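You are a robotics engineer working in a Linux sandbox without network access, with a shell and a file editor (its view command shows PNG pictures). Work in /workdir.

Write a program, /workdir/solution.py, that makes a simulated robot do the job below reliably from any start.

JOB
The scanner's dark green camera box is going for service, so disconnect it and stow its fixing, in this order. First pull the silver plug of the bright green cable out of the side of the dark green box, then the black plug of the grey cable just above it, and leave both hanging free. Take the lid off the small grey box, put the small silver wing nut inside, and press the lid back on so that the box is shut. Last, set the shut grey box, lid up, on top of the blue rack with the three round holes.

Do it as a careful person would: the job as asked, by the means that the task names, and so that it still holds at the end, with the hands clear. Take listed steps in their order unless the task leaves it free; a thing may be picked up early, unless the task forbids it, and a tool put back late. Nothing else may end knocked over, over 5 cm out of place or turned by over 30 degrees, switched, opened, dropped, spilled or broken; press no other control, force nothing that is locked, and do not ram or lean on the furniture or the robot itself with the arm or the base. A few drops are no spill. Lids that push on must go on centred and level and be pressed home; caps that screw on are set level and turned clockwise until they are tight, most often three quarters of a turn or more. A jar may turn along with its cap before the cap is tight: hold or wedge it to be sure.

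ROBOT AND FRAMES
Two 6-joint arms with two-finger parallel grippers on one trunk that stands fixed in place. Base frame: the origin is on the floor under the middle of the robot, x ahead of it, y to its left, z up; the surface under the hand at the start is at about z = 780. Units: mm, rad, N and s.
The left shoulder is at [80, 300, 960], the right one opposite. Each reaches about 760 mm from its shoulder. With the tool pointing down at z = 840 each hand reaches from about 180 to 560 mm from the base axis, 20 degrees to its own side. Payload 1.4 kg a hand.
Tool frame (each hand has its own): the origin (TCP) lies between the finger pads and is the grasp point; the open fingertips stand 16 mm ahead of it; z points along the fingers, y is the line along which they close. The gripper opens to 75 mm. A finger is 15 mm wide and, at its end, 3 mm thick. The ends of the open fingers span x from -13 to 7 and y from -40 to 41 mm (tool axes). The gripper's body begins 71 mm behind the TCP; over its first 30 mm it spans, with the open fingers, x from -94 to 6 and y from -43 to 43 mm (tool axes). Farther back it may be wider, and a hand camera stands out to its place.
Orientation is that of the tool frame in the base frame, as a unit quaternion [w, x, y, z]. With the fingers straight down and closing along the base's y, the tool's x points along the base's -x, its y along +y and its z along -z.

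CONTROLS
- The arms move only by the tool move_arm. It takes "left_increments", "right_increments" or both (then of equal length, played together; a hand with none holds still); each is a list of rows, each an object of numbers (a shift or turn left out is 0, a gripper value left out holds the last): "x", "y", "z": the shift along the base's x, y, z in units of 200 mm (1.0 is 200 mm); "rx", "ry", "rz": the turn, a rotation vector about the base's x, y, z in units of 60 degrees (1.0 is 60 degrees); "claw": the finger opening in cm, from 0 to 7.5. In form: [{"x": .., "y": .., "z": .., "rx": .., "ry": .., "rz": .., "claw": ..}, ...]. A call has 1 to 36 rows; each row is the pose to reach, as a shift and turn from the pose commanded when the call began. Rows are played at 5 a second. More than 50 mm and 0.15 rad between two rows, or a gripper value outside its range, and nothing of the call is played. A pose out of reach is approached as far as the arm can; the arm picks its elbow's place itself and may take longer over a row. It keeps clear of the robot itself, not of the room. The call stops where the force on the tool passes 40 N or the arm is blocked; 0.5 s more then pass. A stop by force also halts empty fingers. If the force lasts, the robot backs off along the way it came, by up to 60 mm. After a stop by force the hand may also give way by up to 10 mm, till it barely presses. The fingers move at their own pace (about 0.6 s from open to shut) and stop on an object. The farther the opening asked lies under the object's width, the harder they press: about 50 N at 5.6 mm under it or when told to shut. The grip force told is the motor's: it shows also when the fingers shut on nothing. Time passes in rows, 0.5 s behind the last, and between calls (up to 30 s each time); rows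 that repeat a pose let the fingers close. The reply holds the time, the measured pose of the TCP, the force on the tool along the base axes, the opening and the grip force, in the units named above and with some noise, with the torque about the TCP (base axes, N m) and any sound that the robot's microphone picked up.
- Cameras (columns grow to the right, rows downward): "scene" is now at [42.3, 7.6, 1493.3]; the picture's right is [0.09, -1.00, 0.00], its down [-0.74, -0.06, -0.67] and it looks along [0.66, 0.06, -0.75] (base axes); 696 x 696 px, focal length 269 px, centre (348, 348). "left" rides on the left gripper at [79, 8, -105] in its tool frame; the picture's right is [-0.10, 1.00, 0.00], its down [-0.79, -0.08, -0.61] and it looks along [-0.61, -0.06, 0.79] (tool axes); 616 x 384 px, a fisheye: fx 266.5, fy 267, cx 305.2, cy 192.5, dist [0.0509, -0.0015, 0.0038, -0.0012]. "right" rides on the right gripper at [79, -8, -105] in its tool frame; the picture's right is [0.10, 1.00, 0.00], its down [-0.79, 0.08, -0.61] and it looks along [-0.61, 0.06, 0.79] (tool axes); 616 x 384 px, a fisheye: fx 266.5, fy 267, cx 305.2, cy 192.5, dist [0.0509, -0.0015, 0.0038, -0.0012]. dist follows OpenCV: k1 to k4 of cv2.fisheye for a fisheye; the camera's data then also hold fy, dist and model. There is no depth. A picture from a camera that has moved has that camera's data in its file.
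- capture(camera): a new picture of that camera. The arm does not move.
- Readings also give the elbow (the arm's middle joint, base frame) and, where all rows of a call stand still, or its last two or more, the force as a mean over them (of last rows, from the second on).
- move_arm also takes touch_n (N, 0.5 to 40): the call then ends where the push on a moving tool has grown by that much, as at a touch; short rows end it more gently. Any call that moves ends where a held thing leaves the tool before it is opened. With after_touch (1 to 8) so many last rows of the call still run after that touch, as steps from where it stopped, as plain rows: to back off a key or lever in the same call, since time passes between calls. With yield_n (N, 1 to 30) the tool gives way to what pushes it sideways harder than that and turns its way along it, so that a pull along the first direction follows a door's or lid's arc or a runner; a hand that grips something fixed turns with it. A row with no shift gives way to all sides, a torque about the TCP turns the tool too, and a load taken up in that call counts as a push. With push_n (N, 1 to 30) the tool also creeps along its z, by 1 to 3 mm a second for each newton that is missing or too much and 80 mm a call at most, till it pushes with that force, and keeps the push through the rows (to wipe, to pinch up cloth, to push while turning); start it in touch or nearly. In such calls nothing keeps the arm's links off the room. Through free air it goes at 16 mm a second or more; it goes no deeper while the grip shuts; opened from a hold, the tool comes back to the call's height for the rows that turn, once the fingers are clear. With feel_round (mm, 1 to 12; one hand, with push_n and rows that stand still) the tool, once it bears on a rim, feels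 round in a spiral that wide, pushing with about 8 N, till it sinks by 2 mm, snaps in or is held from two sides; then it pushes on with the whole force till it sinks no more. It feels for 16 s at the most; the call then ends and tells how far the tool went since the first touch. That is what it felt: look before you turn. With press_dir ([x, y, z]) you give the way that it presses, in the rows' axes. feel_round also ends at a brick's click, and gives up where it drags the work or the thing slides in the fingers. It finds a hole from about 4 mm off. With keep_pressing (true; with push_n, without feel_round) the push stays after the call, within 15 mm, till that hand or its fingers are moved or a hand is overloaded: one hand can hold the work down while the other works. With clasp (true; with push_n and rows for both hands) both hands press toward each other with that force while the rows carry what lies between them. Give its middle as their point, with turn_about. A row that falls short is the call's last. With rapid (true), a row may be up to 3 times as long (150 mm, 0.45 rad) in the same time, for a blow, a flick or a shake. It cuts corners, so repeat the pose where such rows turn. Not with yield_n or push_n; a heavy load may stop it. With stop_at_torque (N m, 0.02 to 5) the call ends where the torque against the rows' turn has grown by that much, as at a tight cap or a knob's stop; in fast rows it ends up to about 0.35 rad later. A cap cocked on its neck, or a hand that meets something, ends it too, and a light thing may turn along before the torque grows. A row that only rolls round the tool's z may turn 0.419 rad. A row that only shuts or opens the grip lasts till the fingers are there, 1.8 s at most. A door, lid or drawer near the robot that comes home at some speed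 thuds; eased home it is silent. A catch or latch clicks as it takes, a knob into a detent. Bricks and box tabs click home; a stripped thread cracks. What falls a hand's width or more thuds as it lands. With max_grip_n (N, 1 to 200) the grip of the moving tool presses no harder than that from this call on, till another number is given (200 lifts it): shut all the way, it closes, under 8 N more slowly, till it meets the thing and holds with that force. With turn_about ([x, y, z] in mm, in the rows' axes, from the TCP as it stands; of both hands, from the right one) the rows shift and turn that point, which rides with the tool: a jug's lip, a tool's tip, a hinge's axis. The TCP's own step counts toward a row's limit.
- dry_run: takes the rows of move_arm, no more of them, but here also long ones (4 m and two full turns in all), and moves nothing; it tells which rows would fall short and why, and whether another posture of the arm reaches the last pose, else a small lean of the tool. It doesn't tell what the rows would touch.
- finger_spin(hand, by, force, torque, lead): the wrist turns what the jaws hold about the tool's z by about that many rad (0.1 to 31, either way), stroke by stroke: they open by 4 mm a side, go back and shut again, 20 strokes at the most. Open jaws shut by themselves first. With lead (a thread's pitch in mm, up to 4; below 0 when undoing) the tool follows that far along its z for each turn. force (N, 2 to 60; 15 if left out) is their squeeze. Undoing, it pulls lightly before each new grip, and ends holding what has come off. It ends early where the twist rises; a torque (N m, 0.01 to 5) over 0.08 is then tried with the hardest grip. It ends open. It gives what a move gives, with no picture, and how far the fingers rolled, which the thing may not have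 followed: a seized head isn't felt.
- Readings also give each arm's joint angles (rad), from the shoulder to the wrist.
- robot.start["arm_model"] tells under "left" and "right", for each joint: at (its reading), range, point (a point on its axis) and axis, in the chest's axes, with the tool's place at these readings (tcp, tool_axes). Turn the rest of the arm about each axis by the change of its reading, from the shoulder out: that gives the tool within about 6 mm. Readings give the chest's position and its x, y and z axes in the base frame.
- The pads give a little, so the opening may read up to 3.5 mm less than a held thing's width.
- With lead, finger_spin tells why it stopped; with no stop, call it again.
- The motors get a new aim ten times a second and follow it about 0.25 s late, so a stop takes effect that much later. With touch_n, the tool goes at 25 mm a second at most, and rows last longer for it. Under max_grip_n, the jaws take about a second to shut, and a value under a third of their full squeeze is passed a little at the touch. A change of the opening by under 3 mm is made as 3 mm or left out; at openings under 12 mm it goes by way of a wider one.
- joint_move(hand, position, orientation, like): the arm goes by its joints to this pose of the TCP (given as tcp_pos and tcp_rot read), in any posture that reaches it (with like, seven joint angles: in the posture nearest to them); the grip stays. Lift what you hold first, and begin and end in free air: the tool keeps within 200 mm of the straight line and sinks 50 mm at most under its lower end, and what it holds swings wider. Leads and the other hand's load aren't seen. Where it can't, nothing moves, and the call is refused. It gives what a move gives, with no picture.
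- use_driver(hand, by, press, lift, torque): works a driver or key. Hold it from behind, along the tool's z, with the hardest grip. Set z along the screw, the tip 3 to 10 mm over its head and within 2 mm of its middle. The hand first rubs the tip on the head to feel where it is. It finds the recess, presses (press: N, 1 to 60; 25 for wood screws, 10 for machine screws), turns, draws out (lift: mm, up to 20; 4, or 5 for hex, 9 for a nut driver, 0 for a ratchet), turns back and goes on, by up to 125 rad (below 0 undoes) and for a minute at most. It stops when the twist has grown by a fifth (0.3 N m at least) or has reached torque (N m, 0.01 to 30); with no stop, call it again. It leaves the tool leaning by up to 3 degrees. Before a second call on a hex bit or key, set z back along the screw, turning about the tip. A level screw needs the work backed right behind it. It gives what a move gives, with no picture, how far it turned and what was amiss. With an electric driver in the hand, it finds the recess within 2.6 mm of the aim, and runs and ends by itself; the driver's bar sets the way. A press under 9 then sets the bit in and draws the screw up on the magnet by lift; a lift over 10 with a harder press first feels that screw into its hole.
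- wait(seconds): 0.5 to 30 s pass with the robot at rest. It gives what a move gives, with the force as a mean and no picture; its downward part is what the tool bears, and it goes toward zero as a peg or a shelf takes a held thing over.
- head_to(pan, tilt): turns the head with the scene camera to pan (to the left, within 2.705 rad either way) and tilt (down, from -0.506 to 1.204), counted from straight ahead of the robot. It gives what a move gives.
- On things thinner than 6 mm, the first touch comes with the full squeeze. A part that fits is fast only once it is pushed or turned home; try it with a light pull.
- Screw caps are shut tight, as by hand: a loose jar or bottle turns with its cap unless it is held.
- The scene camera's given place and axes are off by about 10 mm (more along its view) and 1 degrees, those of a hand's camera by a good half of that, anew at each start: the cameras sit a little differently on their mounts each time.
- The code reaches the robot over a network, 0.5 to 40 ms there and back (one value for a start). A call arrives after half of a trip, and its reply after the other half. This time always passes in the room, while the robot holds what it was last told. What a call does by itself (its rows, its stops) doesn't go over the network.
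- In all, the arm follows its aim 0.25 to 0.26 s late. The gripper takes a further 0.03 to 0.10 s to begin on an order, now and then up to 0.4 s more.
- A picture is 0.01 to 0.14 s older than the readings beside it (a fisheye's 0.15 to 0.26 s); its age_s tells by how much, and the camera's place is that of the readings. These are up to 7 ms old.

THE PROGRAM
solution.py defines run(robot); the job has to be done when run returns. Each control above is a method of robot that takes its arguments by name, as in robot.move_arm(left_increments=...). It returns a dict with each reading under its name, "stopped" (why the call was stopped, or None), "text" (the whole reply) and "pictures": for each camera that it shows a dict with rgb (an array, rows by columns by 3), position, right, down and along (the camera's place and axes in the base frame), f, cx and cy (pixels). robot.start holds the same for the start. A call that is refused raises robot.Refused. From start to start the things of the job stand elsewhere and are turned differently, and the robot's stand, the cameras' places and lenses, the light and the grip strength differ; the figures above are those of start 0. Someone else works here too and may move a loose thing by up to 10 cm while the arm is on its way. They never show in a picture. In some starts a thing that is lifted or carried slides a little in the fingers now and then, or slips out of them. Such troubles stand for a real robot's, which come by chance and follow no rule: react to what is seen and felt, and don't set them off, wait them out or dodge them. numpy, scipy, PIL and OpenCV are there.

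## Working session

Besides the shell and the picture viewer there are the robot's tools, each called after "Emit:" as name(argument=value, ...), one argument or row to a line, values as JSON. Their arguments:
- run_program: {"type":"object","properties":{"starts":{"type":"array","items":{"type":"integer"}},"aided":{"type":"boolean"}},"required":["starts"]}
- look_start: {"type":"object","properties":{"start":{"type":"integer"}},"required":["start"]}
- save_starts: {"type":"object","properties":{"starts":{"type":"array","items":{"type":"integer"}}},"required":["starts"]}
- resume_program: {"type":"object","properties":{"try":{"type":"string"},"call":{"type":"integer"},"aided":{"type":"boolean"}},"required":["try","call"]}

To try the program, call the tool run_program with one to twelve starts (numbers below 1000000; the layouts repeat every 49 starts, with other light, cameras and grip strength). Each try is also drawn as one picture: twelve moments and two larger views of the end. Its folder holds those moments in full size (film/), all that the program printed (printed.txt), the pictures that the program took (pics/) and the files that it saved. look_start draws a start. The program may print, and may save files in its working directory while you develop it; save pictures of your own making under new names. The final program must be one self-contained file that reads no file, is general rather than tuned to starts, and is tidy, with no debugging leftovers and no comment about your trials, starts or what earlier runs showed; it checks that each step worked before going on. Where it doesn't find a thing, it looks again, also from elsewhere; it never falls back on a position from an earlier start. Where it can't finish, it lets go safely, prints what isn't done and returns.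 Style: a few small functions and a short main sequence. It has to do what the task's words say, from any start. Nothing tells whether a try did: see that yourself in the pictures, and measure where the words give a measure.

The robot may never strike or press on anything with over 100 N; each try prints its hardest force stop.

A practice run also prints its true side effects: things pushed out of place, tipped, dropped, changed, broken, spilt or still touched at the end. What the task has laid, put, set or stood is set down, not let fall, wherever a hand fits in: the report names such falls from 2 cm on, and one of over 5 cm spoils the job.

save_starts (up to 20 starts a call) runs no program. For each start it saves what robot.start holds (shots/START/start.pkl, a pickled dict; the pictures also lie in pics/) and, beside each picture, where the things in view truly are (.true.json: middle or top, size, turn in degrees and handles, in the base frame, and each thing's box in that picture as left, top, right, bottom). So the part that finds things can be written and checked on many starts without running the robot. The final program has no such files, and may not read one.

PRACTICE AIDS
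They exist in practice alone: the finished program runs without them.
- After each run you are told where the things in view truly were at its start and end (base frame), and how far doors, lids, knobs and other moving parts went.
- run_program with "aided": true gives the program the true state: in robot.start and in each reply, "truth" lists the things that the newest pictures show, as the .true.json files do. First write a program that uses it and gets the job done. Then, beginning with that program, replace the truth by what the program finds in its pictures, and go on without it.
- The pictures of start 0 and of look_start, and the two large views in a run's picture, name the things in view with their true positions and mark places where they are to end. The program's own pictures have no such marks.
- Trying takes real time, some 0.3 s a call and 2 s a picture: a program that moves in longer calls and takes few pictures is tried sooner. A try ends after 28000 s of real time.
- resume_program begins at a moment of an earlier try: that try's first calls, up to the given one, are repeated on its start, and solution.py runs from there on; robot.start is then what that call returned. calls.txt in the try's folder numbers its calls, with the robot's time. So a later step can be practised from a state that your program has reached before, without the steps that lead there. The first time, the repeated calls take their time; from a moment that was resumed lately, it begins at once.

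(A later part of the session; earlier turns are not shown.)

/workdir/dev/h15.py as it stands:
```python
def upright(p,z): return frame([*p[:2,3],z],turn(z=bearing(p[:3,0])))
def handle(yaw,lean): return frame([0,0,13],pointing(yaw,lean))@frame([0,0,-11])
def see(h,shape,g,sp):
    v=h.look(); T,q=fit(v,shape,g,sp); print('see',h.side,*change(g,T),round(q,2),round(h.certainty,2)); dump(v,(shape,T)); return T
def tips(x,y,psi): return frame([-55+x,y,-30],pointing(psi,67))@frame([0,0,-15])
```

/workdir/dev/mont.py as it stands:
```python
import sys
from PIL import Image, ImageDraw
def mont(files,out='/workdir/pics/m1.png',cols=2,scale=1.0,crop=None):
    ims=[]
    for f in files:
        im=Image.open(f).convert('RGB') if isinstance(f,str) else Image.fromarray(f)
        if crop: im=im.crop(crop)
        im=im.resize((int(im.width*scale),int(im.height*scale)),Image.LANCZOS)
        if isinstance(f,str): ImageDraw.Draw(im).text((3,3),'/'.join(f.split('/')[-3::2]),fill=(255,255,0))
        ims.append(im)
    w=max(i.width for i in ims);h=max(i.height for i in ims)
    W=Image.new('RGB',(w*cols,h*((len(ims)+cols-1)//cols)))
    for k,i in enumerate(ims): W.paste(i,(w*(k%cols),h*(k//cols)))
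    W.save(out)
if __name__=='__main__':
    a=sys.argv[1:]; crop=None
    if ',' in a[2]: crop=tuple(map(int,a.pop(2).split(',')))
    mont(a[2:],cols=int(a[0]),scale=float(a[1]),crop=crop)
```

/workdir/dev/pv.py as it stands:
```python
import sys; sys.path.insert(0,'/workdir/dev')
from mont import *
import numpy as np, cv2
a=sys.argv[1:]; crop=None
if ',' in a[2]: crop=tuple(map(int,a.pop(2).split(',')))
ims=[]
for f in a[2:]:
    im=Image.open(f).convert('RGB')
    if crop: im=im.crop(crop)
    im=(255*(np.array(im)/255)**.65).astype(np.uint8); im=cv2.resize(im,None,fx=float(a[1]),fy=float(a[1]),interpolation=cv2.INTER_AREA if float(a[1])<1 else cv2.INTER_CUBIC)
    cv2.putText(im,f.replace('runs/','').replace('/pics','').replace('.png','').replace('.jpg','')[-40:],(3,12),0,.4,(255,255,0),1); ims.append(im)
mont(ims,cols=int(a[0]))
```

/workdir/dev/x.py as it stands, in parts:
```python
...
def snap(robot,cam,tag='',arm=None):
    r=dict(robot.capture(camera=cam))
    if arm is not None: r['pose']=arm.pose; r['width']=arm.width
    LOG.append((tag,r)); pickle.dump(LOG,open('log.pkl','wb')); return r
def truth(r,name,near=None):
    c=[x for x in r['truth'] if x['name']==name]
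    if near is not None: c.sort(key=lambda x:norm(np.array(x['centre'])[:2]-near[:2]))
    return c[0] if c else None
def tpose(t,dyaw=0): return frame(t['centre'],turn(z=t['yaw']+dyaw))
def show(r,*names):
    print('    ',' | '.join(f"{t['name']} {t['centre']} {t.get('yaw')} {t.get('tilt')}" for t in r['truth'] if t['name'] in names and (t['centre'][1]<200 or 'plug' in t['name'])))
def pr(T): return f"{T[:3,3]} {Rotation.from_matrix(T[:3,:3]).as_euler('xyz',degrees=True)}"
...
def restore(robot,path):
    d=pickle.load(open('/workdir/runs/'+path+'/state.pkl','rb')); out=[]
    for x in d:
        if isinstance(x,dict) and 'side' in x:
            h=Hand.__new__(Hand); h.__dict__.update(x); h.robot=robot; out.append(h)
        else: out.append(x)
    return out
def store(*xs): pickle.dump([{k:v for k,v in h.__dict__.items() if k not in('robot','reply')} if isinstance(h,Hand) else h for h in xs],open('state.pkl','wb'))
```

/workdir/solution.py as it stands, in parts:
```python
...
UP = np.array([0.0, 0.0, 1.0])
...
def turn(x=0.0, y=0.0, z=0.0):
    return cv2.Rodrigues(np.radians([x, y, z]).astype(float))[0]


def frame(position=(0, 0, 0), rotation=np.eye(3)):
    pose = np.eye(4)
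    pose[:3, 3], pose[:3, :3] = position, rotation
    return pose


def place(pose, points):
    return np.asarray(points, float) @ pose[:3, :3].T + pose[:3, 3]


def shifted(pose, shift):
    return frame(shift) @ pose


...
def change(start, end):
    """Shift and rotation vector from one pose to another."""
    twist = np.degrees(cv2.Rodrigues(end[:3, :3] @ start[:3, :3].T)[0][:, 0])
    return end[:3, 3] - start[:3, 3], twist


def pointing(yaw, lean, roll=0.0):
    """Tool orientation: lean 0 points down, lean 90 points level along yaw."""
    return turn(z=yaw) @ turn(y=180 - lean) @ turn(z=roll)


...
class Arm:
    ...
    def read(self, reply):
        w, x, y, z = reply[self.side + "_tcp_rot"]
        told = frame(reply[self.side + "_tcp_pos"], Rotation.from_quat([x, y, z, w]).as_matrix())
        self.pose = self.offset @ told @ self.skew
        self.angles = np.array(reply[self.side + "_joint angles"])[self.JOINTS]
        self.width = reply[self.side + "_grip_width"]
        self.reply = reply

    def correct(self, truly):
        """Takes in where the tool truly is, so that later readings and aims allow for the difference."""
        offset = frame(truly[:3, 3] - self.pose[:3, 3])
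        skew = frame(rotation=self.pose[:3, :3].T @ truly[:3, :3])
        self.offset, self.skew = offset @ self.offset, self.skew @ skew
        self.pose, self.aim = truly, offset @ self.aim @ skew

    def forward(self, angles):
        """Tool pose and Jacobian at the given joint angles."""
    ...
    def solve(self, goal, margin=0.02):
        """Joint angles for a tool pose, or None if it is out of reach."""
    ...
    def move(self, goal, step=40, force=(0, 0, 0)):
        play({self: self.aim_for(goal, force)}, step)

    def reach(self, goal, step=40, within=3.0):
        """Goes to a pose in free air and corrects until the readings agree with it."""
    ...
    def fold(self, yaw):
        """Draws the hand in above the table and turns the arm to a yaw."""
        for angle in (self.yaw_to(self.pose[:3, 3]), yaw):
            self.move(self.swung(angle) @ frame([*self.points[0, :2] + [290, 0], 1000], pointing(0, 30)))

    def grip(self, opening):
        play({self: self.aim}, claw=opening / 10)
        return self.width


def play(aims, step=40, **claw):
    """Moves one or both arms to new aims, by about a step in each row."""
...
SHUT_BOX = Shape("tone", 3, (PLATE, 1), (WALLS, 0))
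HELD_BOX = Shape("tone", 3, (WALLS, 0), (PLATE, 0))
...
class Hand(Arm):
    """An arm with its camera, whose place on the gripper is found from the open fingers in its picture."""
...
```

```bash
cd /workdir; cat > dev/e17.py <<'E'
def run(robot):
    B,A=[Hand(robot,s) for s in('left','right')]
    box=upright(tpose(truth(robot.start,'parts box',np.array([460,-200]))),825)
    for h in (A,B): h.fold(0)
    g=handle(90,20)
    for up,sp in ((60,(10,10,8,3,3,3)),(30,(3,3,3,1,1,1))):
        A.reach(shifted(box@g,UP*up)); T=see(A,SHUT_BOX,box,sp); A.correct(box@inv(T)@A.pose)
    A.reach(box@g,10); print(A.grip(0))
    A.move(shifted(A.pose,UP*40),15); held=inv(A.pose)@see(A,SHUT_BOX,A.pose@inv(g),(2,2,2,2,2,2))
    box=frame([425,10,883],turn(z=-42)@turn(y=12))
    A.reach(box@inv(held),20)
    for x,sp in ((-70,(10,10,8,3,3,3)),(-28,(3,3,3,1,1,1))):
        B.reach(box@tips(x,9,-10),25); box=A.pose@held; T=see(B,HELD_BOX,box,sp); B.correct(box@inv(T)@B.pose)
    B.reach(box@tips(3,9,-10),8)
    for psi,x,f in ((-10,3,(0,-3,0)),(-6,4,(1,-3,0)),(-3,6,(1,-3,0)),(0,9,(1,-3,0))):
        B.move(box@tips(x,0,psi),5,box[:3,:3]@f); B.read(robot.wait(seconds=.5))
    print(B.grip(0)); A.read(B.reply)
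    play({A:A.pose,B:B.pose},3); print(B.width, pr(A.pose), pr(B.pose))
    store(A,B,held)
E
cat src/*.py dev/x.py dev/h15.py dev/e17.py > solution.py
```

```text
(no output)
```

Emit:
run_program(
  starts=[0],
  aided=true,
)

```text
start 0: the program ran to its end; ended at 38 s after 34 calls; force stops 0; side effects: grey box is still touched; grey box/cap is still touched; picture: runs/023_start0/film.png
truly, at the start (base frame, mm): data plug middle [650.0, 276.0, 1226.0], turned -120.0 degrees; trigger plug middle [659.0, 281.0, 1268.0], turned -120.0 degrees; parts box middle [460.0, -152.0, 802.0], turned -90.0 degrees; wing nut middle [542.0, -19.0, 790.0], turned 50.0 degrees; blue component rack middle [733.0, -178.0, 830.0], turned 160.0 degrees; parts box lid middle [460.0, 298.0, 835.0], turned -90.0 degrees; parts box middle [460.0, 298.0, 802.0], turned -90.0 degrees; parts box lid middle [460.0, -152.0, 835.0], turned -90.0 degrees; black scanner lead middle [762.0, 497.0, 937.0]; black link cable middle [707.0, 439.0, 1161.0]; green data cable middle [654.0, 341.0, 1241.0]; camera box data socket middle [679.0, 259.0, 1226.0], slid to -0.0 (shut 0.0, open 0.0)
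truly, at the end (base frame, mm): data plug middle [650.0, 276.0, 1226.0], turned -120.0 degrees; trigger plug middle [659.0, 281.0, 1268.0], turned -120.0 degrees; parts box middle [423.0, -9.0, 852.0], turned -43.0 degrees; wing nut middle [542.0, -19.0, 790.0], turned 50.0 degrees; blue component rack middle [733.0, -178.0, 830.0], turned 160.0 degrees; parts box lid middle [430.0, -11.0, 884.0], turned -43.0 degrees; parts box lid middle [460.0, 298.0, 835.0], turned -90.0 degrees; parts box middle [460.0, 298.0, 802.0], turned -90.0 degrees
truly, parts that move: camera box data socket slides from 0 (shut) to 0 (open) mm: -0 at the start, -0 to -0 on the way, -0 at the end; camera box trigger socket slides from 0 (shut) to 0 (open) mm: 0 at the start, 0 to 0 on the way, 0 at the end
see right [ 1.3 11.7  3.4] [ 4.2 -0.1  1. ] 0.84 0.79
see right [ 0.6 -1.7  1.4] [-0.1 -0.3 -0.5] 0.8 0.85
49.1
see right [-0.6  0.8  0.1] [ 0.1 -0.3  0.1] 0.93 0.85
see left [ 4.2 -8.1 -8.6] [-1.3  1.3  0.5] 0.82 0.98
see left [-0.8  0.3 -3. ] [ 1.6  1.9 -2.2] 0.76 0.98
73.7
73.7 [427.2  -8.1 900.3] [ 170.    17.  -134.8] [369.9  46.8 866.6] [-176.8   54.7  139. ]
```

```bash
cd /workdir; cat > dev/e18.py <<'E'
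def wr(h,goal,F,M,at):
    ang=h.solve(goal); w=np.r_[F,M+np.cross(at-goal[:3,3],F)]
    d=h.forward(ang)[1].T@w/h.STIFFNESS
    return h.forward(ang+d+np.tanh(d/.003)*h.FRICTION+h.sag)[0]
def run(robot):
    A,B,held=restore(robot,'023_start0'); N=('parts box','parts box lid')
    a,b=A.pose,B.pose; box=a@held; R=box[:3,:3]; Z=np.zeros(3)
    for name,F,M in TESTS:
        for k in (.2,.4,.6,.8,1,0):
            f,m=R@F*k,R@M*k
            play({A:wr(A,a,f,m,box[:3,3]),B:wr(B,b,-f,-m,box[:3,3])},5)
            print(name,k,*[x@R for x in change(a,A.pose)+change(b,B.pose)],B.width)
            if 'heard' in A.reply: return
TESTS=[('twist',[0,0,0],[0,0,500]),('twist-',[0,0,0],[0,0,-500]),('fy',[0,6,0],[0,0,0]),('mx',[0,0,0],[400,0,0]),('my',[0,0,0],[0,400,0])]
E
cat src/*.py dev/x.py dev/h15.py dev/e18.py > solution.py
```

```text
(no output)
```

Emit:
resume_program(
  try="023_start0",
  call=34,
  aided=true,
)

```text
start 0: the program crashed; ended at 42 s after 4 calls; force stops 0; side effects: grey box/cap is still touched; picture: runs/024_start0/film.png
truly, at the start (base frame, mm): data plug middle [650.0, 276.0, 1226.0], turned -120.0 degrees; trigger plug middle [659.0, 281.0, 1268.0], turned -120.0 degrees; parts box middle [460.0, -152.0, 802.0], turned -90.0 degrees; wing nut middle [542.0, -19.0, 790.0], turned 50.0 degrees; blue component rack middle [733.0, -178.0, 830.0], turned 160.0 degrees; parts box lid middle [460.0, 298.0, 835.0], turned -90.0 degrees; parts box middle [460.0, 298.0, 802.0], turned -90.0 degrees; parts box lid middle [460.0, -152.0, 835.0], turned -90.0 degrees; black scanner lead middle [762.0, 497.0, 937.0]; black link cable middle [707.0, 439.0, 1161.0]; green data cable middle [654.0, 341.0, 1241.0]; camera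 box data socket middle [679.0, 259.0, 1226.0], slid to -0.0 (shut 0.0, open 0.0)
truly, at the end (base frame, mm): data plug middle [650.0, 276.0, 1226.0], turned -120.0 degrees; trigger plug middle [659.0, 281.0, 1268.0], turned -120.0 degrees; parts box middle [424.0, -11.0, 851.0], turned -40.0 degrees; wing nut middle [542.0, -19.0, 790.0], turned 50.0 degrees; blue component rack middle [733.0, -178.0, 830.0], turned 160.0 degrees; parts box lid middle [430.0, -12.0, 883.0], turned -40.0 degrees; parts box lid middle [460.0, 298.0, 835.0], turned -90.0 degrees; parts box middle [460.0, 298.0, 802.0], turned -90.0 degrees
truly, parts that move: camera box data socket slides from 0 (shut) to 0 (open) mm: -0 at the start, -0 to -0 on the way, -0 at the end; camera box trigger socket slides from 0 (shut) to 0 (open) mm: 0 at the start, 0 to 0 on the way, 0 at the end
twist 0.2 [ 0.1  0.1 -0.3] [ 0.  -0.   0.1] [ 0.1 -0.2  0. ] [-0.1  0.1 -0.2] 73.7
twist 0.4 [-0.   0.1 -0.3] [-0.  -0.1  0.4] [-0.  -0.6  0.1] [ 0.1  0.  -0.1] 73.7
twist 0.6 [-0.   0.2 -0.2] [ 0.1 -0.1  0.9] [-0.1 -1.1 -0.1] [ 0.1  0.  -0.2] 73.7
Traceback (most recent call last):
  File "solution.py", line 497, in run
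    play({A:wr(A,a,f,m,box[:3,3]),B:wr(B,b,-f,-m,box[:3,3])},5)
    ~~~~^^^^^^^^^^^^^^^^^^^^^^^^^^^^^^^^^^^^^^^^^^^^^^^^^^^^^^^
  File "solution.py", line 181, in play
    raise Failed(f"a move was stopped: {reply['stopped']}")
<run_path>.Failed: a move was stopped: stopped in row 1 (left hand): the held thing left the tool; the commanded pose is now the measured one
```

```bash
cd /workdir; cat >> dev/h15.py <<'E'
def wr(h,goal,F,at,M=np.zeros(3)):
    ang=h.solve(goal); w=np.r_[F,M+np.cross(at-goal[:3,3],F)]
    d=h.forward(ang)[1].T@w/h.STIFFNESS
    return h.forward(ang+d+np.tanh(d/.003)*h.FRICTION+h.sag)[0]
N=('parts box','parts box lid')
E
cat > dev/e19.py <<'E'
def run(robot):
    B,A=[Hand(robot,s) for s in('left','right')]
    box=upright(tpose(truth(robot.start,'parts box',np.array([460,-200]))),825)
    for h in (A,B): h.fold(0)
    g=handle(90,20)
    for up,sp in ((60,(10,10,8,3,3,3)),(30,(3,3,3,1,1,1))):
        A.reach(shifted(box@g,UP*up)); T=see(A,SHUT_BOX,box,sp); A.correct(box@inv(T)@A.pose)
    A.reach(box@g,10); print(A.grip(0))
    A.move(shifted(A.pose,UP*30),15); held=inv(A.pose)@see(A,SHUT_BOX,A.pose@inv(g),(2,2,2,2,2,2))
    box=frame([425,10,837],turn(z=-42))
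    A.reach(box@inv(held),20)
    for x,z,sp in ((-60,50,(10,10,8,3,3,3)),(-25,15,(3,3,3,1,1,1))):
        B.reach(box@frame([-55+x,0,-38+z],pointing(0,45,90))@frame([0,0,-15]),25); box=A.pose@held; T=see(B,SHUT_BOX,box,sp); B.correct(box@inv(T)@B.pose)
    B.grip(0); show(snap(robot,'left'),*N)
    store(A,B,held)
E
cat src/*.py dev/x.py dev/h15.py dev/e19.py > solution.py
```

```text
(no output)
```

Emit:
run_program(
  starts=[0],
  aided=true,
)

```text
start 0: the program ran to its end; ended at 30 s after 26 calls; force stops 0; side effects: grey box/cap is still touched; picture: runs/025_start0/film.png
truly, at the start (base frame, mm): data plug middle [650.0, 276.0, 1226.0], turned -120.0 degrees; trigger plug middle [659.0, 281.0, 1268.0], turned -120.0 degrees; parts box middle [460.0, -152.0, 802.0], turned -90.0 degrees; wing nut middle [542.0, -19.0, 790.0], turned 50.0 degrees; blue component rack middle [733.0, -178.0, 830.0], turned 160.0 degrees; parts box lid middle [460.0, 298.0, 835.0], turned -90.0 degrees; parts box middle [460.0, 298.0, 802.0], turned -90.0 degrees; parts box lid middle [460.0, -152.0, 835.0], turned -90.0 degrees; black scanner lead middle [762.0, 497.0, 937.0]; black link cable middle [707.0, 439.0, 1161.0]; green data cable middle [654.0, 341.0, 1241.0]; camera box data socket middle [679.0, 259.0, 1226.0], slid to -0.0 (shut 0.0, open 0.0)
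truly, at the end (base frame, mm): data plug middle [650.0, 276.0, 1226.0], turned -120.0 degrees; trigger plug middle [659.0, 281.0, 1268.0], turned -120.0 degrees; parts box middle [425.0, 2.0, 809.0], turned -42.0 degrees; wing nut middle [542.0, -19.0, 790.0], turned 50.0 degrees; blue component rack middle [733.0, -178.0, 830.0], turned 160.0 degrees; parts box lid middle [427.0, 3.0, 842.0], turned -42.0 degrees; parts box lid middle [460.0, 298.0, 835.0], turned -90.0 degrees; parts box middle [460.0, 298.0, 802.0], turned -90.0 degrees
truly, parts that move: camera box data socket slides from 0 (shut) to 0 (open) mm: -0 at the start, -0 to -0 on the way, -0 at the end; camera box trigger socket slides from 0 (shut) to 0 (open) mm: 0 at the start, 0 to 0 on the way, 0 at the end
see right [ 1.4 11.8  3.7] [ 4.3 -0.3  0.9] 0.84 0.82
see right [ 0.6 -2.1  1. ] [ 0.  -0.1 -0.2] 0.81 0.84
49.1
see right [-0.   0.4  0. ] [-0.  -0.6 -0. ] 0.96 0.84
see left [  4.   -9.4 -11.4] [ 1.7  3.  -2.1] 0.86 0.98
see left [-2.8  1.8  0.3] [-0.1 -0.1 -0. ] 0.79 0.98
     parts box [425.0, 2.0, 809.0] -42.0 3 | parts box lid [427.0, 3.0, 842.0] -42.0 3
```

```bash
cd /workdir; python3 dev/pv.py 2 .6 runs/025_start0/d0[2-5].jpg
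```

```text
(no output)
```

View /workdir/pics/m1.png

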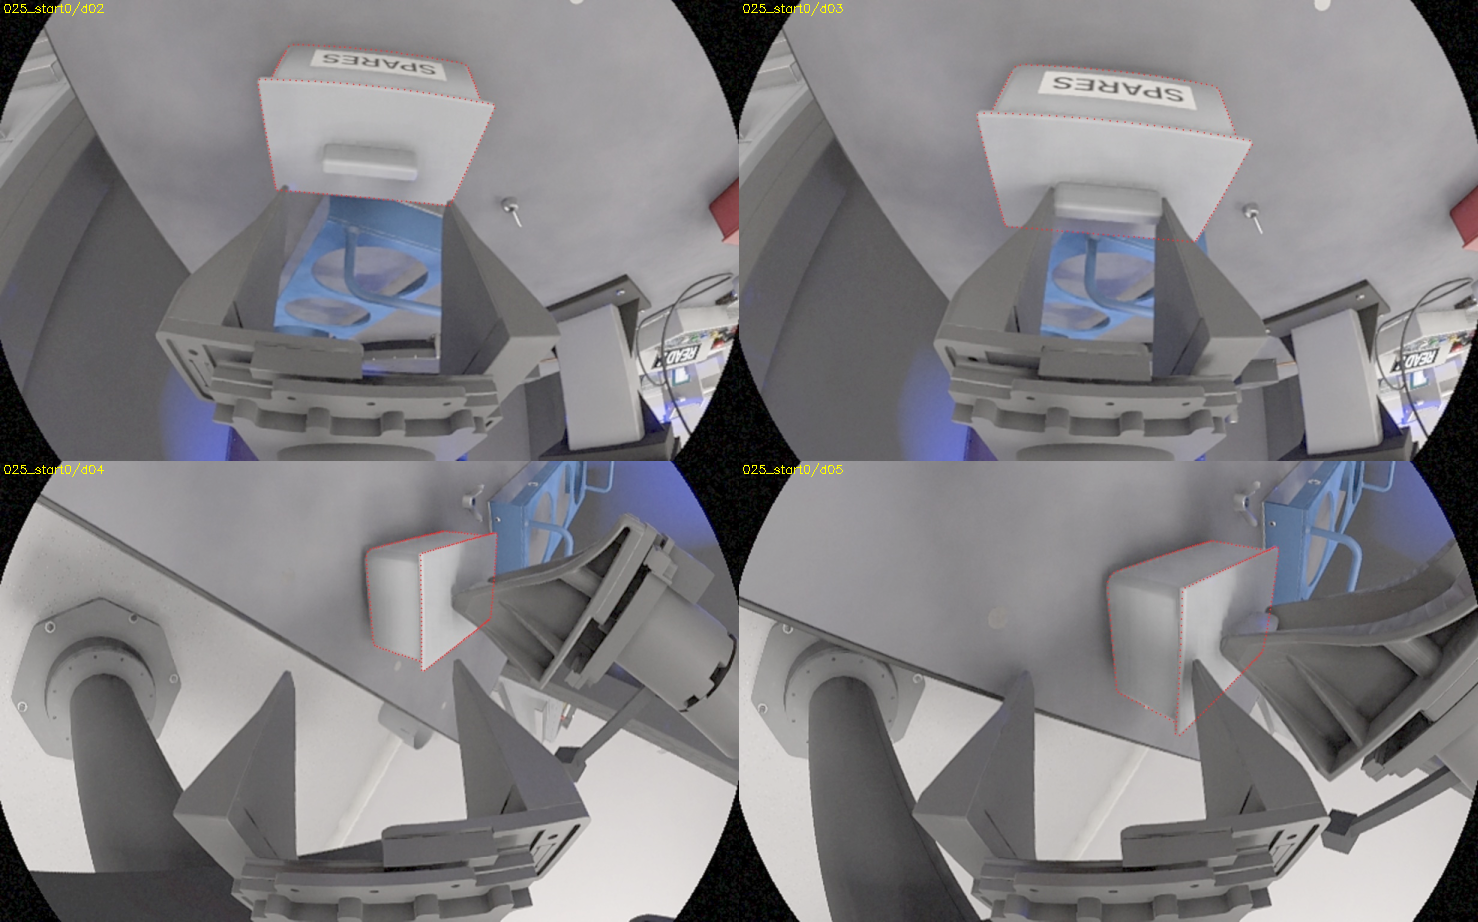

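```bash
cd /workdir; cat > dev/e20.py <<'E'
def run(robot):
    A,B,held=restore(robot,'025_start0')
    a=A.pose; box=a@held; R=box[:3,:3]
    def at(x): return box@frame([-55+x,Y,Zc],pointing(0,45,90))@frame([0,0,-15])
    B.reach(at(-8),10); b=at(-2); B.move(b,4); p=place(b,[0,0,15])
    for k in range(2,22,2):
        f=R@D*k
        play({A:wr(A,a,-f,p),B:wr(B,b,f,p)},5)
        print(k,*[x@R for x in change(a,A.pose)+change(b,B.pose)],A.width)
        if 'heard' in A.reply: break
        if k%4==0: show(snap(robot,'left'),*N)
    show(snap(robot,'left'),*N); snap(robot,'right')
Y=0; Zc=-34; D=[1,0,0]
E
cat src/*.py dev/x.py dev/h15.py dev/e20.py > solution.py
```

```text
(no output)
```

Emit:
resume_program(
  try="025_start0",
  call=26,
  aided=true,
)

```text
start 0: the program crashed; ended at 45 s after 16 calls; force stops 0; side effects: grey box/cap is still touched; picture: runs/026_start0/film.png
truly, at the start (base frame, mm): data plug middle [650.0, 276.0, 1226.0], turned -120.0 degrees; trigger plug middle [659.0, 281.0, 1268.0], turned -120.0 degrees; parts box middle [460.0, -152.0, 802.0], turned -90.0 degrees; wing nut middle [542.0, -19.0, 790.0], turned 50.0 degrees; blue component rack middle [733.0, -178.0, 830.0], turned 160.0 degrees; parts box lid middle [460.0, 298.0, 835.0], turned -90.0 degrees; parts box middle [460.0, 298.0, 802.0], turned -90.0 degrees; parts box lid middle [460.0, -152.0, 835.0], turned -90.0 degrees; black scanner lead middle [762.0, 497.0, 937.0]; black link cable middle [707.0, 439.0, 1161.0]; green data cable middle [654.0, 341.0, 1241.0]; camera box data socket middle [679.0, 259.0, 1226.0], slid to -0.0 (shut 0.0, open 0.0)
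truly, at the end (base frame, mm): data plug middle [650.0, 276.0, 1226.0], turned -120.0 degrees; trigger plug middle [659.0, 281.0, 1268.0], turned -120.0 degrees; parts box middle [445.0, -7.0, 806.0], turned -42.0 degrees; wing nut middle [542.0, -19.0, 790.0], turned 50.0 degrees; blue component rack middle [733.0, -178.0, 830.0], turned 160.0 degrees; parts box lid middle [444.0, -6.0, 839.0], turned -42.0 degrees; parts box lid middle [460.0, 298.0, 835.0], turned -90.0 degrees; parts box middle [460.0, 298.0, 802.0], turned -90.0 degrees
truly, parts that move: camera box data socket slides from 0 (shut) to 0 (open) mm: -0 at the start, -0 to -0 on the way, -0 at the end; camera box trigger socket slides from 0 (shut) to 0 (open) mm: 0 at the start, 0 to 0 on the way, 0 at the end
2 [16.4  0.2 -4.4] [ 0.4 -2.7 -0.7] [22.3  0.8 24.2] [ 0.8 -6.9  0.1] 49.1
4 [15.1  0.1 -5. ] [ 0.2 -2.5 -0.6] [22.4  0.6 24.7] [ 0.8 -7.  -0. ] 49.1
     parts box [443.0, -12.0, 805.0] -43.0 3 | parts box lid [443.0, -11.0, 838.0] -43.0 3
6 [14.1  0.6 -4.9] [ 0.3 -2.2 -0.6] [22.7  0.1 24.8] [ 0.9 -7.1 -0.1] 49.1
8 [13.   0.9 -4.8] [ 0.3 -2.1 -0.6] [23.2 -0.4 25.1] [ 0.9 -7.  -0.3] 49.1
     parts box [443.0, -12.0, 805.0] -43.0 2 | parts box lid [443.0, -11.0, 838.0] -43.0 2
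10 [11.6  0.2 -5.3] [ 0.1 -1.9 -0.6] [23.4 -0.4 25.6] [ 0.8 -7.2 -0.1] 49.1
12 [10.7  0.2 -5.4] [ 0.1 -1.6 -0.6] [23.6 -0.2 25.7] [ 0.9 -7.3 -0.2] 49.1
     parts box [443.0, -12.0, 805.0] -43.0 2 | parts box lid [443.0, -10.0, 838.0] -43.0 2
Traceback (most recent call last):
  File "solution.py", line 499, in run
    play({A:wr(A,a,-f,p),B:wr(B,b,f,p)},5)
    ~~~~^^^^^^^^^^^^^^^^^^^^^^^^^^^^^^^^^^
  File "solution.py", line 181, in play
    raise Failed(f"a move was stopped: {reply['stopped']}")
<run_path>.Failed: a move was stopped: stopped in row 3 (left hand): the arm was blocked (arm near the other arm); the commanded pose is now the measured one
```

```bash
cd /workdir; ls runs/026_start0/pics runs/026_start0/film; python3 dev/pv.py 2 1 runs/025_start0/pics/*left.png runs/026_start0/pics/*left.png
```

```text
runs/026_start0/film:
00_0s.png
01_5s.png
02_5s.png
03_10s.png
04_16s.png
05_24s.png
06_24s.png
07_30s.png
08_35s.png
09_41s.png
10_41s.png
11_45s.png

runs/026_start0/pics:
032_left.json
032_left.png
042_left.json
042_left.png
046_left.json
046_left.png
049_left.json
049_left.png
```

View /workdir/runs/026_start0/film.png

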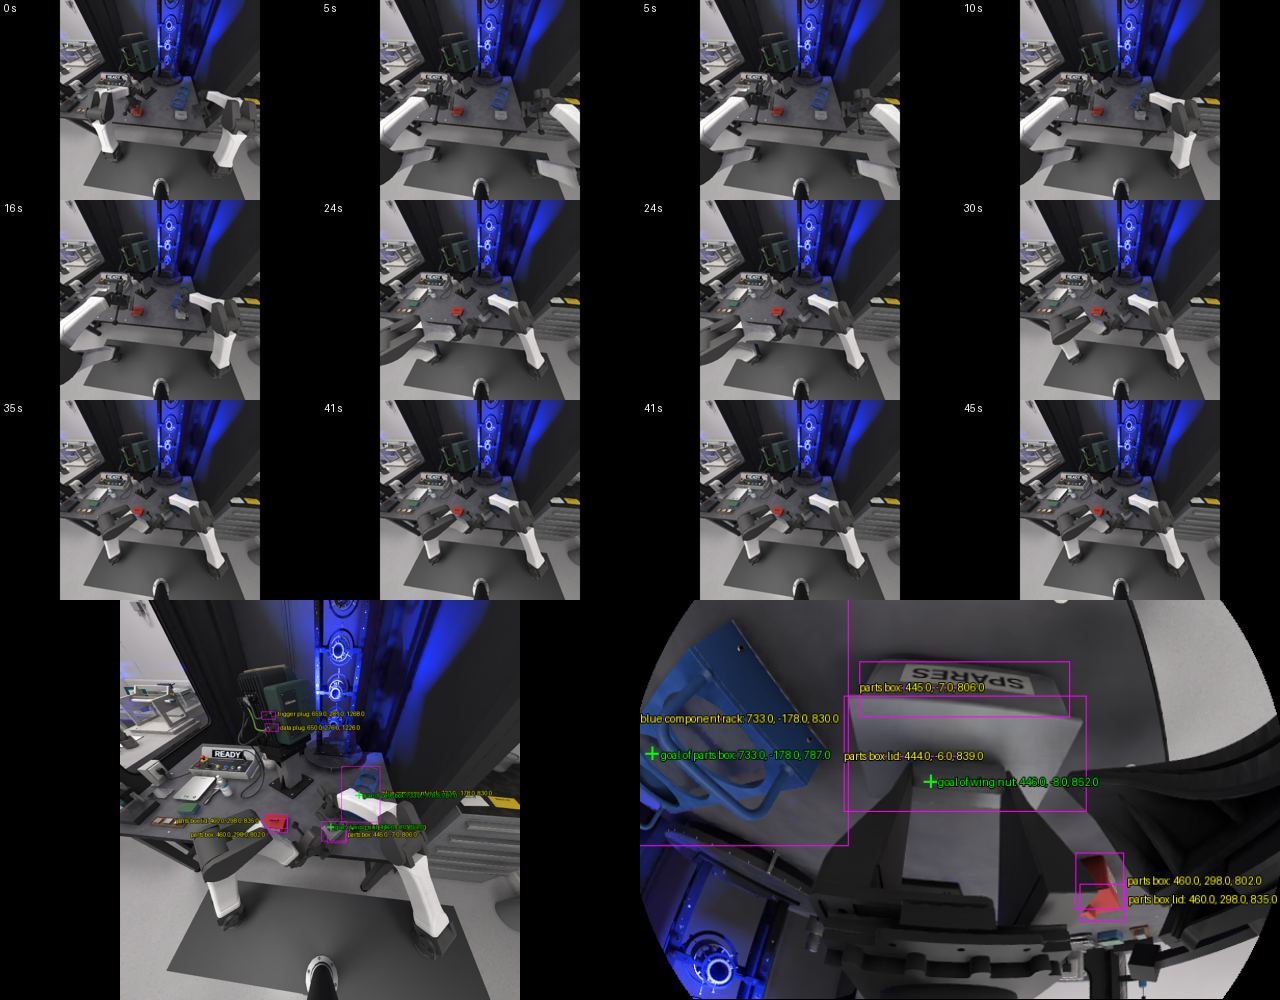

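```bash
cd /workdir; python3 dev/pv.py 2 1.2 runs/026_start0/pics/0{32,42}_left.png; cp pics/m1.png pics/m2.png; python3 dev/pv.py 3 2.2 190,290,450,480 runs/026_start0/film/0{6,7,8}*.png; cat runs/026_start0/calls.txt | tail -18
```

```text
25 29.7 s move_arm
26 29.7 s capture
27 30.7 s move_arm
28 31.9 s move_arm
29 32.6 s move_arm
30 33.4 s move_arm
31 34.1 s move_arm
32 35.3 s move_arm
33 37.0 s move_arm
34 38.4 s move_arm
35 38.4 s capture
36 39.8 s move_arm
37 41.1 s move_arm
38 41.2 s capture
39 42.5 s move_arm
40 43.9 s move_arm
41 43.9 s capture
42 45.0 s move_arm
```

View /workdir/pics/m2.png

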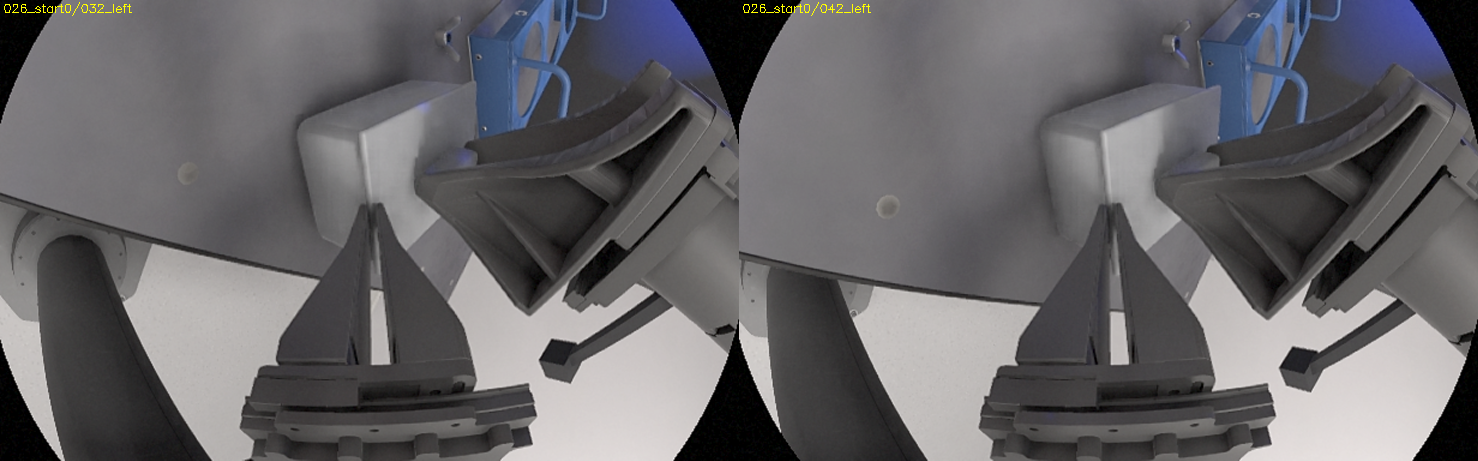

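View /workdir/pics/m1.png

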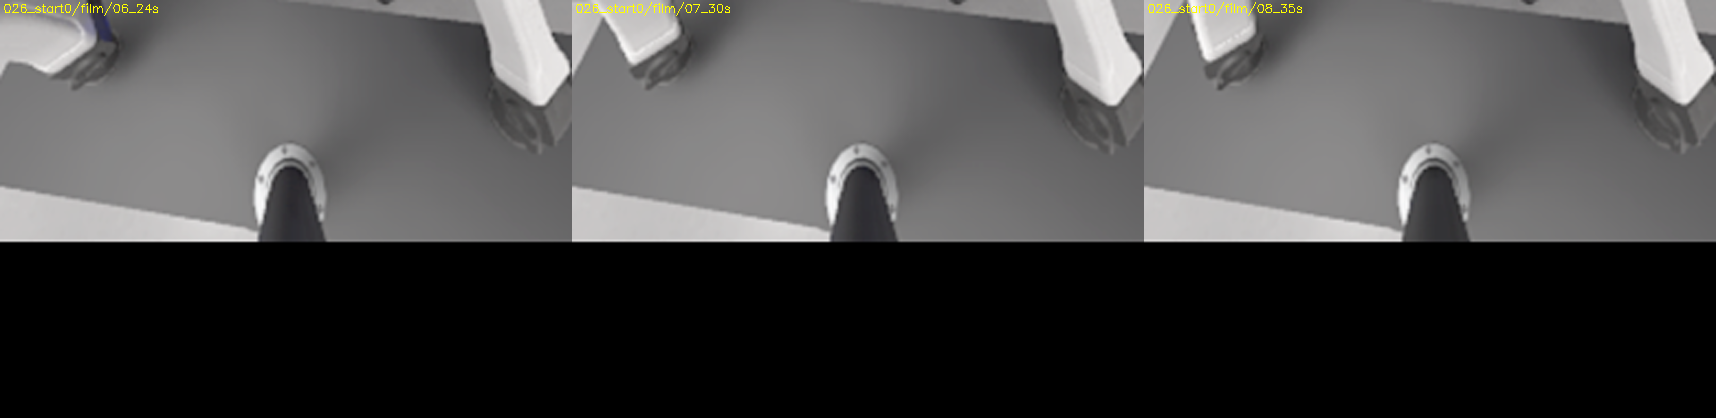

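```bash
cd /workdir; sed -i 's/    B.reach(at(-8),10); b=/    B.move(shifted(at(-45),UP*20),10); B.grip(0); B.reach(at(-8),10); b=/' dev/e20.py; cat src/*.py dev/x.py dev/h15.py dev/e20.py > solution.py
```

```text
(no output)
```

Emit:
resume_program(
  try="025_start0",
  call=24,
  aided=true,
)

```text
start 0: the program crashed; ended at 45 s after 15 calls; force stops 0; side effects: grey box is still touched; grey box/cap is still touched; picture: runs/027_start0/film.png
truly, at the start (base frame, mm): data plug middle [650.0, 276.0, 1226.0], turned -120.0 degrees; trigger plug middle [659.0, 281.0, 1268.0], turned -120.0 degrees; parts box middle [460.0, -152.0, 802.0], turned -90.0 degrees; wing nut middle [542.0, -19.0, 790.0], turned 50.0 degrees; blue component rack middle [733.0, -178.0, 830.0], turned 160.0 degrees; parts box lid middle [460.0, 298.0, 835.0], turned -90.0 degrees; parts box middle [460.0, 298.0, 802.0], turned -90.0 degrees; parts box lid middle [460.0, -152.0, 835.0], turned -90.0 degrees; black scanner lead middle [762.0, 497.0, 937.0]; black link cable middle [707.0, 439.0, 1161.0]; green data cable middle [654.0, 341.0, 1241.0]; camera box data socket middle [679.0, 259.0, 1226.0], slid to -0.0 (shut 0.0, open 0.0)
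truly, at the end (base frame, mm): data plug middle [650.0, 276.0, 1226.0], turned -120.0 degrees; trigger plug middle [659.0, 281.0, 1268.0], turned -120.0 degrees; parts box middle [428.0, 2.0, 808.0], turned -41.0 degrees; wing nut middle [542.0, -19.0, 790.0], turned 50.0 degrees; blue component rack middle [733.0, -178.0, 830.0], turned 160.0 degrees; parts box lid middle [429.0, 3.0, 841.0], turned -41.0 degrees; parts box middle [460.0, 298.0, 802.0], turned -90.0 degrees; parts box lid middle [460.0, 298.0, 835.0], turned -90.0 degrees
truly, parts that move: camera box data socket slides from 0 (shut) to 0 (open) mm: -0 at the start, -0 to -0 on the way, -0 at the end; camera box trigger socket slides from 0 (shut) to 0 (open) mm: 0 at the start, 0 to 0 on the way, 0 at the end
2 [-2.7 -1.  -1.5] [-0.2  0.4  0.3] [ 0.5 -1.3 -0. ] [-0.2  0.2 -0.2] 49.1
4 [-3.3 -1.2 -1.9] [-0.2  0.6  0.3] [ 1.3 -2.7  0.5] [-0.3  0.  -0.5] 49.1
     parts box [425.0, 1.0, 808.0] -42.0 4 | parts box lid [427.0, 2.0, 841.0] -42.0 4
6 [-4.5 -1.2 -1.8] [-0.2  0.8  0.3] [ 1.6 -2.8  0.8] [-0.5 -0.  -0.5] 49.1
8 [-5.7 -1.2 -2.3] [-0.2  0.9  0.3] [ 1.9 -3.1  0.6] [-0.5 -0.1 -0.6] 49.1
     parts box [424.0, 1.0, 808.0] -42.0 4 | parts box lid [426.0, 2.0, 841.0] -42.0 4
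10 [-6.9 -1.9 -2.4] [-0.4  1.3  0.3] [ 2.3 -3.4  1. ] [-0.5 -0.1 -0.6] 49.1
12 [-7.9 -1.3 -2. ] [-0.3  1.3  0.4] [ 2.8 -4.1  1.6] [-0.7 -0.3 -0.7] 49.1
     parts box [424.0, 1.0, 808.0] -42.0 4 | parts box lid [426.0, 2.0, 841.0] -42.0 4
Traceback (most recent call last):
  File "solution.py", line 499, in run
    play({A:wr(A,a,-f,p),B:wr(B,b,f,p)},5)
    ~~~~^^^^^^^^^^^^^^^^^^^^^^^^^^^^^^^^^^
  File "solution.py", line 181, in play
    raise Failed(f"a move was stopped: {reply['stopped']}")
<run_path>.Failed: a move was stopped: stopped in row 4 (left hand): the arm was blocked; the commanded pose is now the measured one
```

```bash
cd /workdir; sed -i 's/^Y=0; .*/Y=24; Zc=-30; D=[1,0.4,0]/; s/range(2,22,2)/range(2,14,2)/' dev/e20.py; cat src/*.py dev/x.py dev/h15.py dev/e20.py > solution.py
```

```text
(no output)
```

Emit:
resume_program(
  try="025_start0",
  call=24,
  aided=true,
)

```text
start 0: the program crashed; ended at 42 s after 12 calls; force stops 0; side effects: grey box is still touched; grey box/cap is still touched; picture: runs/028_start0/film.png
truly, at the start (base frame, mm): data plug middle [650.0, 276.0, 1226.0], turned -120.0 degrees; trigger plug middle [659.0, 281.0, 1268.0], turned -120.0 degrees; parts box middle [460.0, -152.0, 802.0], turned -90.0 degrees; wing nut middle [542.0, -19.0, 790.0], turned 50.0 degrees; blue component rack middle [733.0, -178.0, 830.0], turned 160.0 degrees; parts box lid middle [460.0, 298.0, 835.0], turned -90.0 degrees; parts box middle [460.0, 298.0, 802.0], turned -90.0 degrees; parts box lid middle [460.0, -152.0, 835.0], turned -90.0 degrees; black scanner lead middle [762.0, 497.0, 937.0]; black link cable middle [707.0, 439.0, 1161.0]; green data cable middle [654.0, 341.0, 1241.0];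 camera box data socket middle [679.0, 259.0, 1226.0], slid to -0.0 (shut 0.0, open 0.0)
truly, at the end (base frame, mm): data plug middle [650.0, 276.0, 1226.0], turned -120.0 degrees; trigger plug middle [659.0, 281.0, 1268.0], turned -120.0 degrees; parts box middle [428.0, 4.0, 807.0], turned -42.0 degrees; wing nut middle [542.0, -19.0, 790.0], turned 50.0 degrees; blue component rack middle [733.0, -178.0, 830.0], turned 160.0 degrees; parts box lid middle [429.0, 5.0, 840.0], turned -42.0 degrees; parts box lid middle [460.0, 298.0, 835.0], turned -90.0 degrees; parts box middle [460.0, 298.0, 802.0], turned -90.0 degrees
truly, parts that move: camera box data socket slides from 0 (shut) to 0 (open) mm: -0 at the start, -0 to -0 on the way, -0 at the end
2 [-2.  -2.1 -2.6] [-0.4  0.3  0. ] [1.5 1.7 1.6] [-0.1 -0.3  0.1] 49.1
4 [-3.8 -2.7 -2.9] [-0.5  0.5  0.1] [2.1 1.9 2.4] [ 0.2 -0.4  0.3] 49.1
     parts box [425.0, 1.0, 807.0] -42.0 4 | parts box lid [427.0, 2.0, 840.0] -42.0 4
6 [-5.2 -3.5 -4.1] [-0.8  1.1  0.3] [2.  1.8 2.3] [ 0.4 -0.3  0.3] 49.1
8 [-6.2 -3.7 -4. ] [-0.9  1.2  0.4] [2.5 1.8 2.7] [ 0.2 -0.5  0.2] 49.1
     parts box [424.0, 0.0, 807.0] -42.0 4 | parts box lid [426.0, 1.0, 840.0] -42.0 4
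10 [-7.6 -3.6 -3.8] [-1.   1.4  0.3] [2.8 1.8 3.1] [ 0.3 -0.5  0.4] 49.1
Traceback (most recent call last):
  File "solution.py", line 499, in run
    play({A:wr(A,a,-f,p),B:wr(B,b,f,p)},5)
    ~~~~^^^^^^^^^^^^^^^^^^^^^^^^^^^^^^^^^^
  File "solution.py", line 181, in play
    raise Failed(f"a move was stopped: {reply['stopped']}")
<run_path>.Failed: a move was stopped: stopped in row 4 (right hand): the arm was blocked; the commanded pose is now the measured one
```

```bash
cd /workdir; cat > dev/e21.py <<'E'
def run(robot):
    A,B,held=restore(robot,'025_start0')
    a=A.pose; box=a@held; R=box[:3,:3]
    def at(x): return box@frame([-55+x,Y,Zc],pointing(0,55,90))@frame([0,0,-15])
    B.move(shifted(at(-45),UP*20),10); B.grip(0); B.reach(at(-8),10); b=at(-2); B.move(b,4); p=place(b,[0,0,15])
    for k in [(4,0,0),(8,0,-2),(10,0,-3)]+[(11,0,-j) for j in range(4,12)]:
        f=R@k
        play({A:wr(A,a,-f,p),B:wr(B,b,f,p)},5)
        print(k,*[x@R for x in change(a,A.pose)+change(b,B.pose)],A.width,*[norm(change(h.pose,h.aim),axis=1) for h in (A,B)])
        if 'heard' in A.reply: break
    show(snap(robot,'left'),*N); snap(robot,'right')
Y=0; Zc=-22
E
cat src/*.py dev/x.py dev/h15.py dev/e21.py > solution.py
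```

```text
(no output)
```

Emit:
resume_program(
  try="025_start0",
  call=24,
  aided=true,
)

```text
start 0: the program ran to its end; ended at 42 s after 12 calls; force stops 0; side effects: grey box/cap is still touched; picture: runs/029_start0/film.png
truly, at the start (base frame, mm): data plug middle [650.0, 276.0, 1226.0], turned -120.0 degrees; trigger plug middle [659.0, 281.0, 1268.0], turned -120.0 degrees; parts box middle [460.0, -152.0, 802.0], turned -90.0 degrees; wing nut middle [542.0, -19.0, 790.0], turned 50.0 degrees; blue component rack middle [733.0, -178.0, 830.0], turned 160.0 degrees; parts box lid middle [460.0, 298.0, 835.0], turned -90.0 degrees; parts box middle [460.0, 298.0, 802.0], turned -90.0 degrees; parts box lid middle [460.0, -152.0, 835.0], turned -90.0 degrees; black scanner lead middle [762.0, 497.0, 937.0]; black link cable middle [707.0, 439.0, 1161.0]; green data cable middle [654.0, 341.0, 1241.0]; camera box data socket middle [679.0, 259.0, 1226.0], slid to -0.0 (shut 0.0, open 0.0)
truly, at the end (base frame, mm): data plug middle [650.0, 276.0, 1226.0], turned -120.0 degrees; trigger plug middle [659.0, 281.0, 1268.0], turned -120.0 degrees; parts box middle [429.0, 1.0, 802.0], turned -41.0 degrees; wing nut middle [542.0, -19.0, 790.0], turned 50.0 degrees; blue component rack middle [733.0, -178.0, 830.0], turned 160.0 degrees; parts box lid middle [406.0, 33.0, 860.0], turned -40.0 degrees; parts box lid middle [460.0, 298.0, 835.0], turned -90.0 degrees; parts box middle [460.0, 298.0, 802.0], turned -90.0 degrees
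truly, parts that move: camera box data socket slides from 0 (shut) to 0 (open) mm: -0 at the start, -0 to -0 on the way, -0 at the end
(4, 0, 0) [-3.5 -0.4 -1.2] [-0.1  0.7  0.1] [ 2.2 -2.   1.3] [-0.1 -0.3 -0.5] 49.1 [26.2  5.2] [35.2  6.4]
(8, 0, -2) [-5.2  0.3  0.4] [0.2 0.9 0.2] [ 2.5 -2.4  1.9] [-0.1 -0.4 -0.6] 49.1 [54.  10.7] [45.2  8.3]
(10, 0, -3) [-6.1  0.5  1.3] [0.3 1.1 0.2] [ 2.7 -2.4  2.3] [-0.2 -0.6 -0.5] 49.1 [68.  13.4] [50.   9.3]
(11, 0, -4) [-6.4  1.3  2.2] [0.5 1.1 0.2] [ 2.8 -2.5  2.3] [-0.  -0.5 -0.4] 49.1 [75.9 15.1] [46.6  8.8]
(11, 0, -5) [-5.9  1.3  2.1] [0.4 1.1 0.1] [ 3.3 -1.8  1.9] [ 0.2 -0.8 -0.5] 49.1 [78.8 15.5] [34.4  6.3]
  note 42.0 pop [] {}
(11, 0, -6) [-38.4   7.8  20.7] [2.4 7.8 2.3] [ 0.8 -4.5 -5.9] [-0.8  0.7 -0.9] 49.1 [44.4  8.8] [32.   5.9]
     parts box [429.0, 1.0, 802.0] -41.0 0 | parts box lid [406.0, 33.0, 860.0] -40.0 8
```

```bash
cd /workdir; python3 dev/pv.py 2 1.2 runs/029_start0/pics/*[4-9]?_left.png runs/029_start0/pics/*[4-9]?_right.png; sed -i 's/for k in \[(4,0,0).*/for k in [(4,0,0),(7,0,-2)]+[(7,0,-j\/2) for j in range(6,20)]:/; s/pointing(0,55,90)/pointing(0,60,90)/' dev/e21.py; echo >> dev/e21.py; sed -i "s/snap(robot,'right')$/snap(robot,'right'); store(A,B,held,box)/" dev/e21.py; cat src/*.py dev/x.py dev/h15.py dev/e21.py > solution.py
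```

```text
(no output)
```

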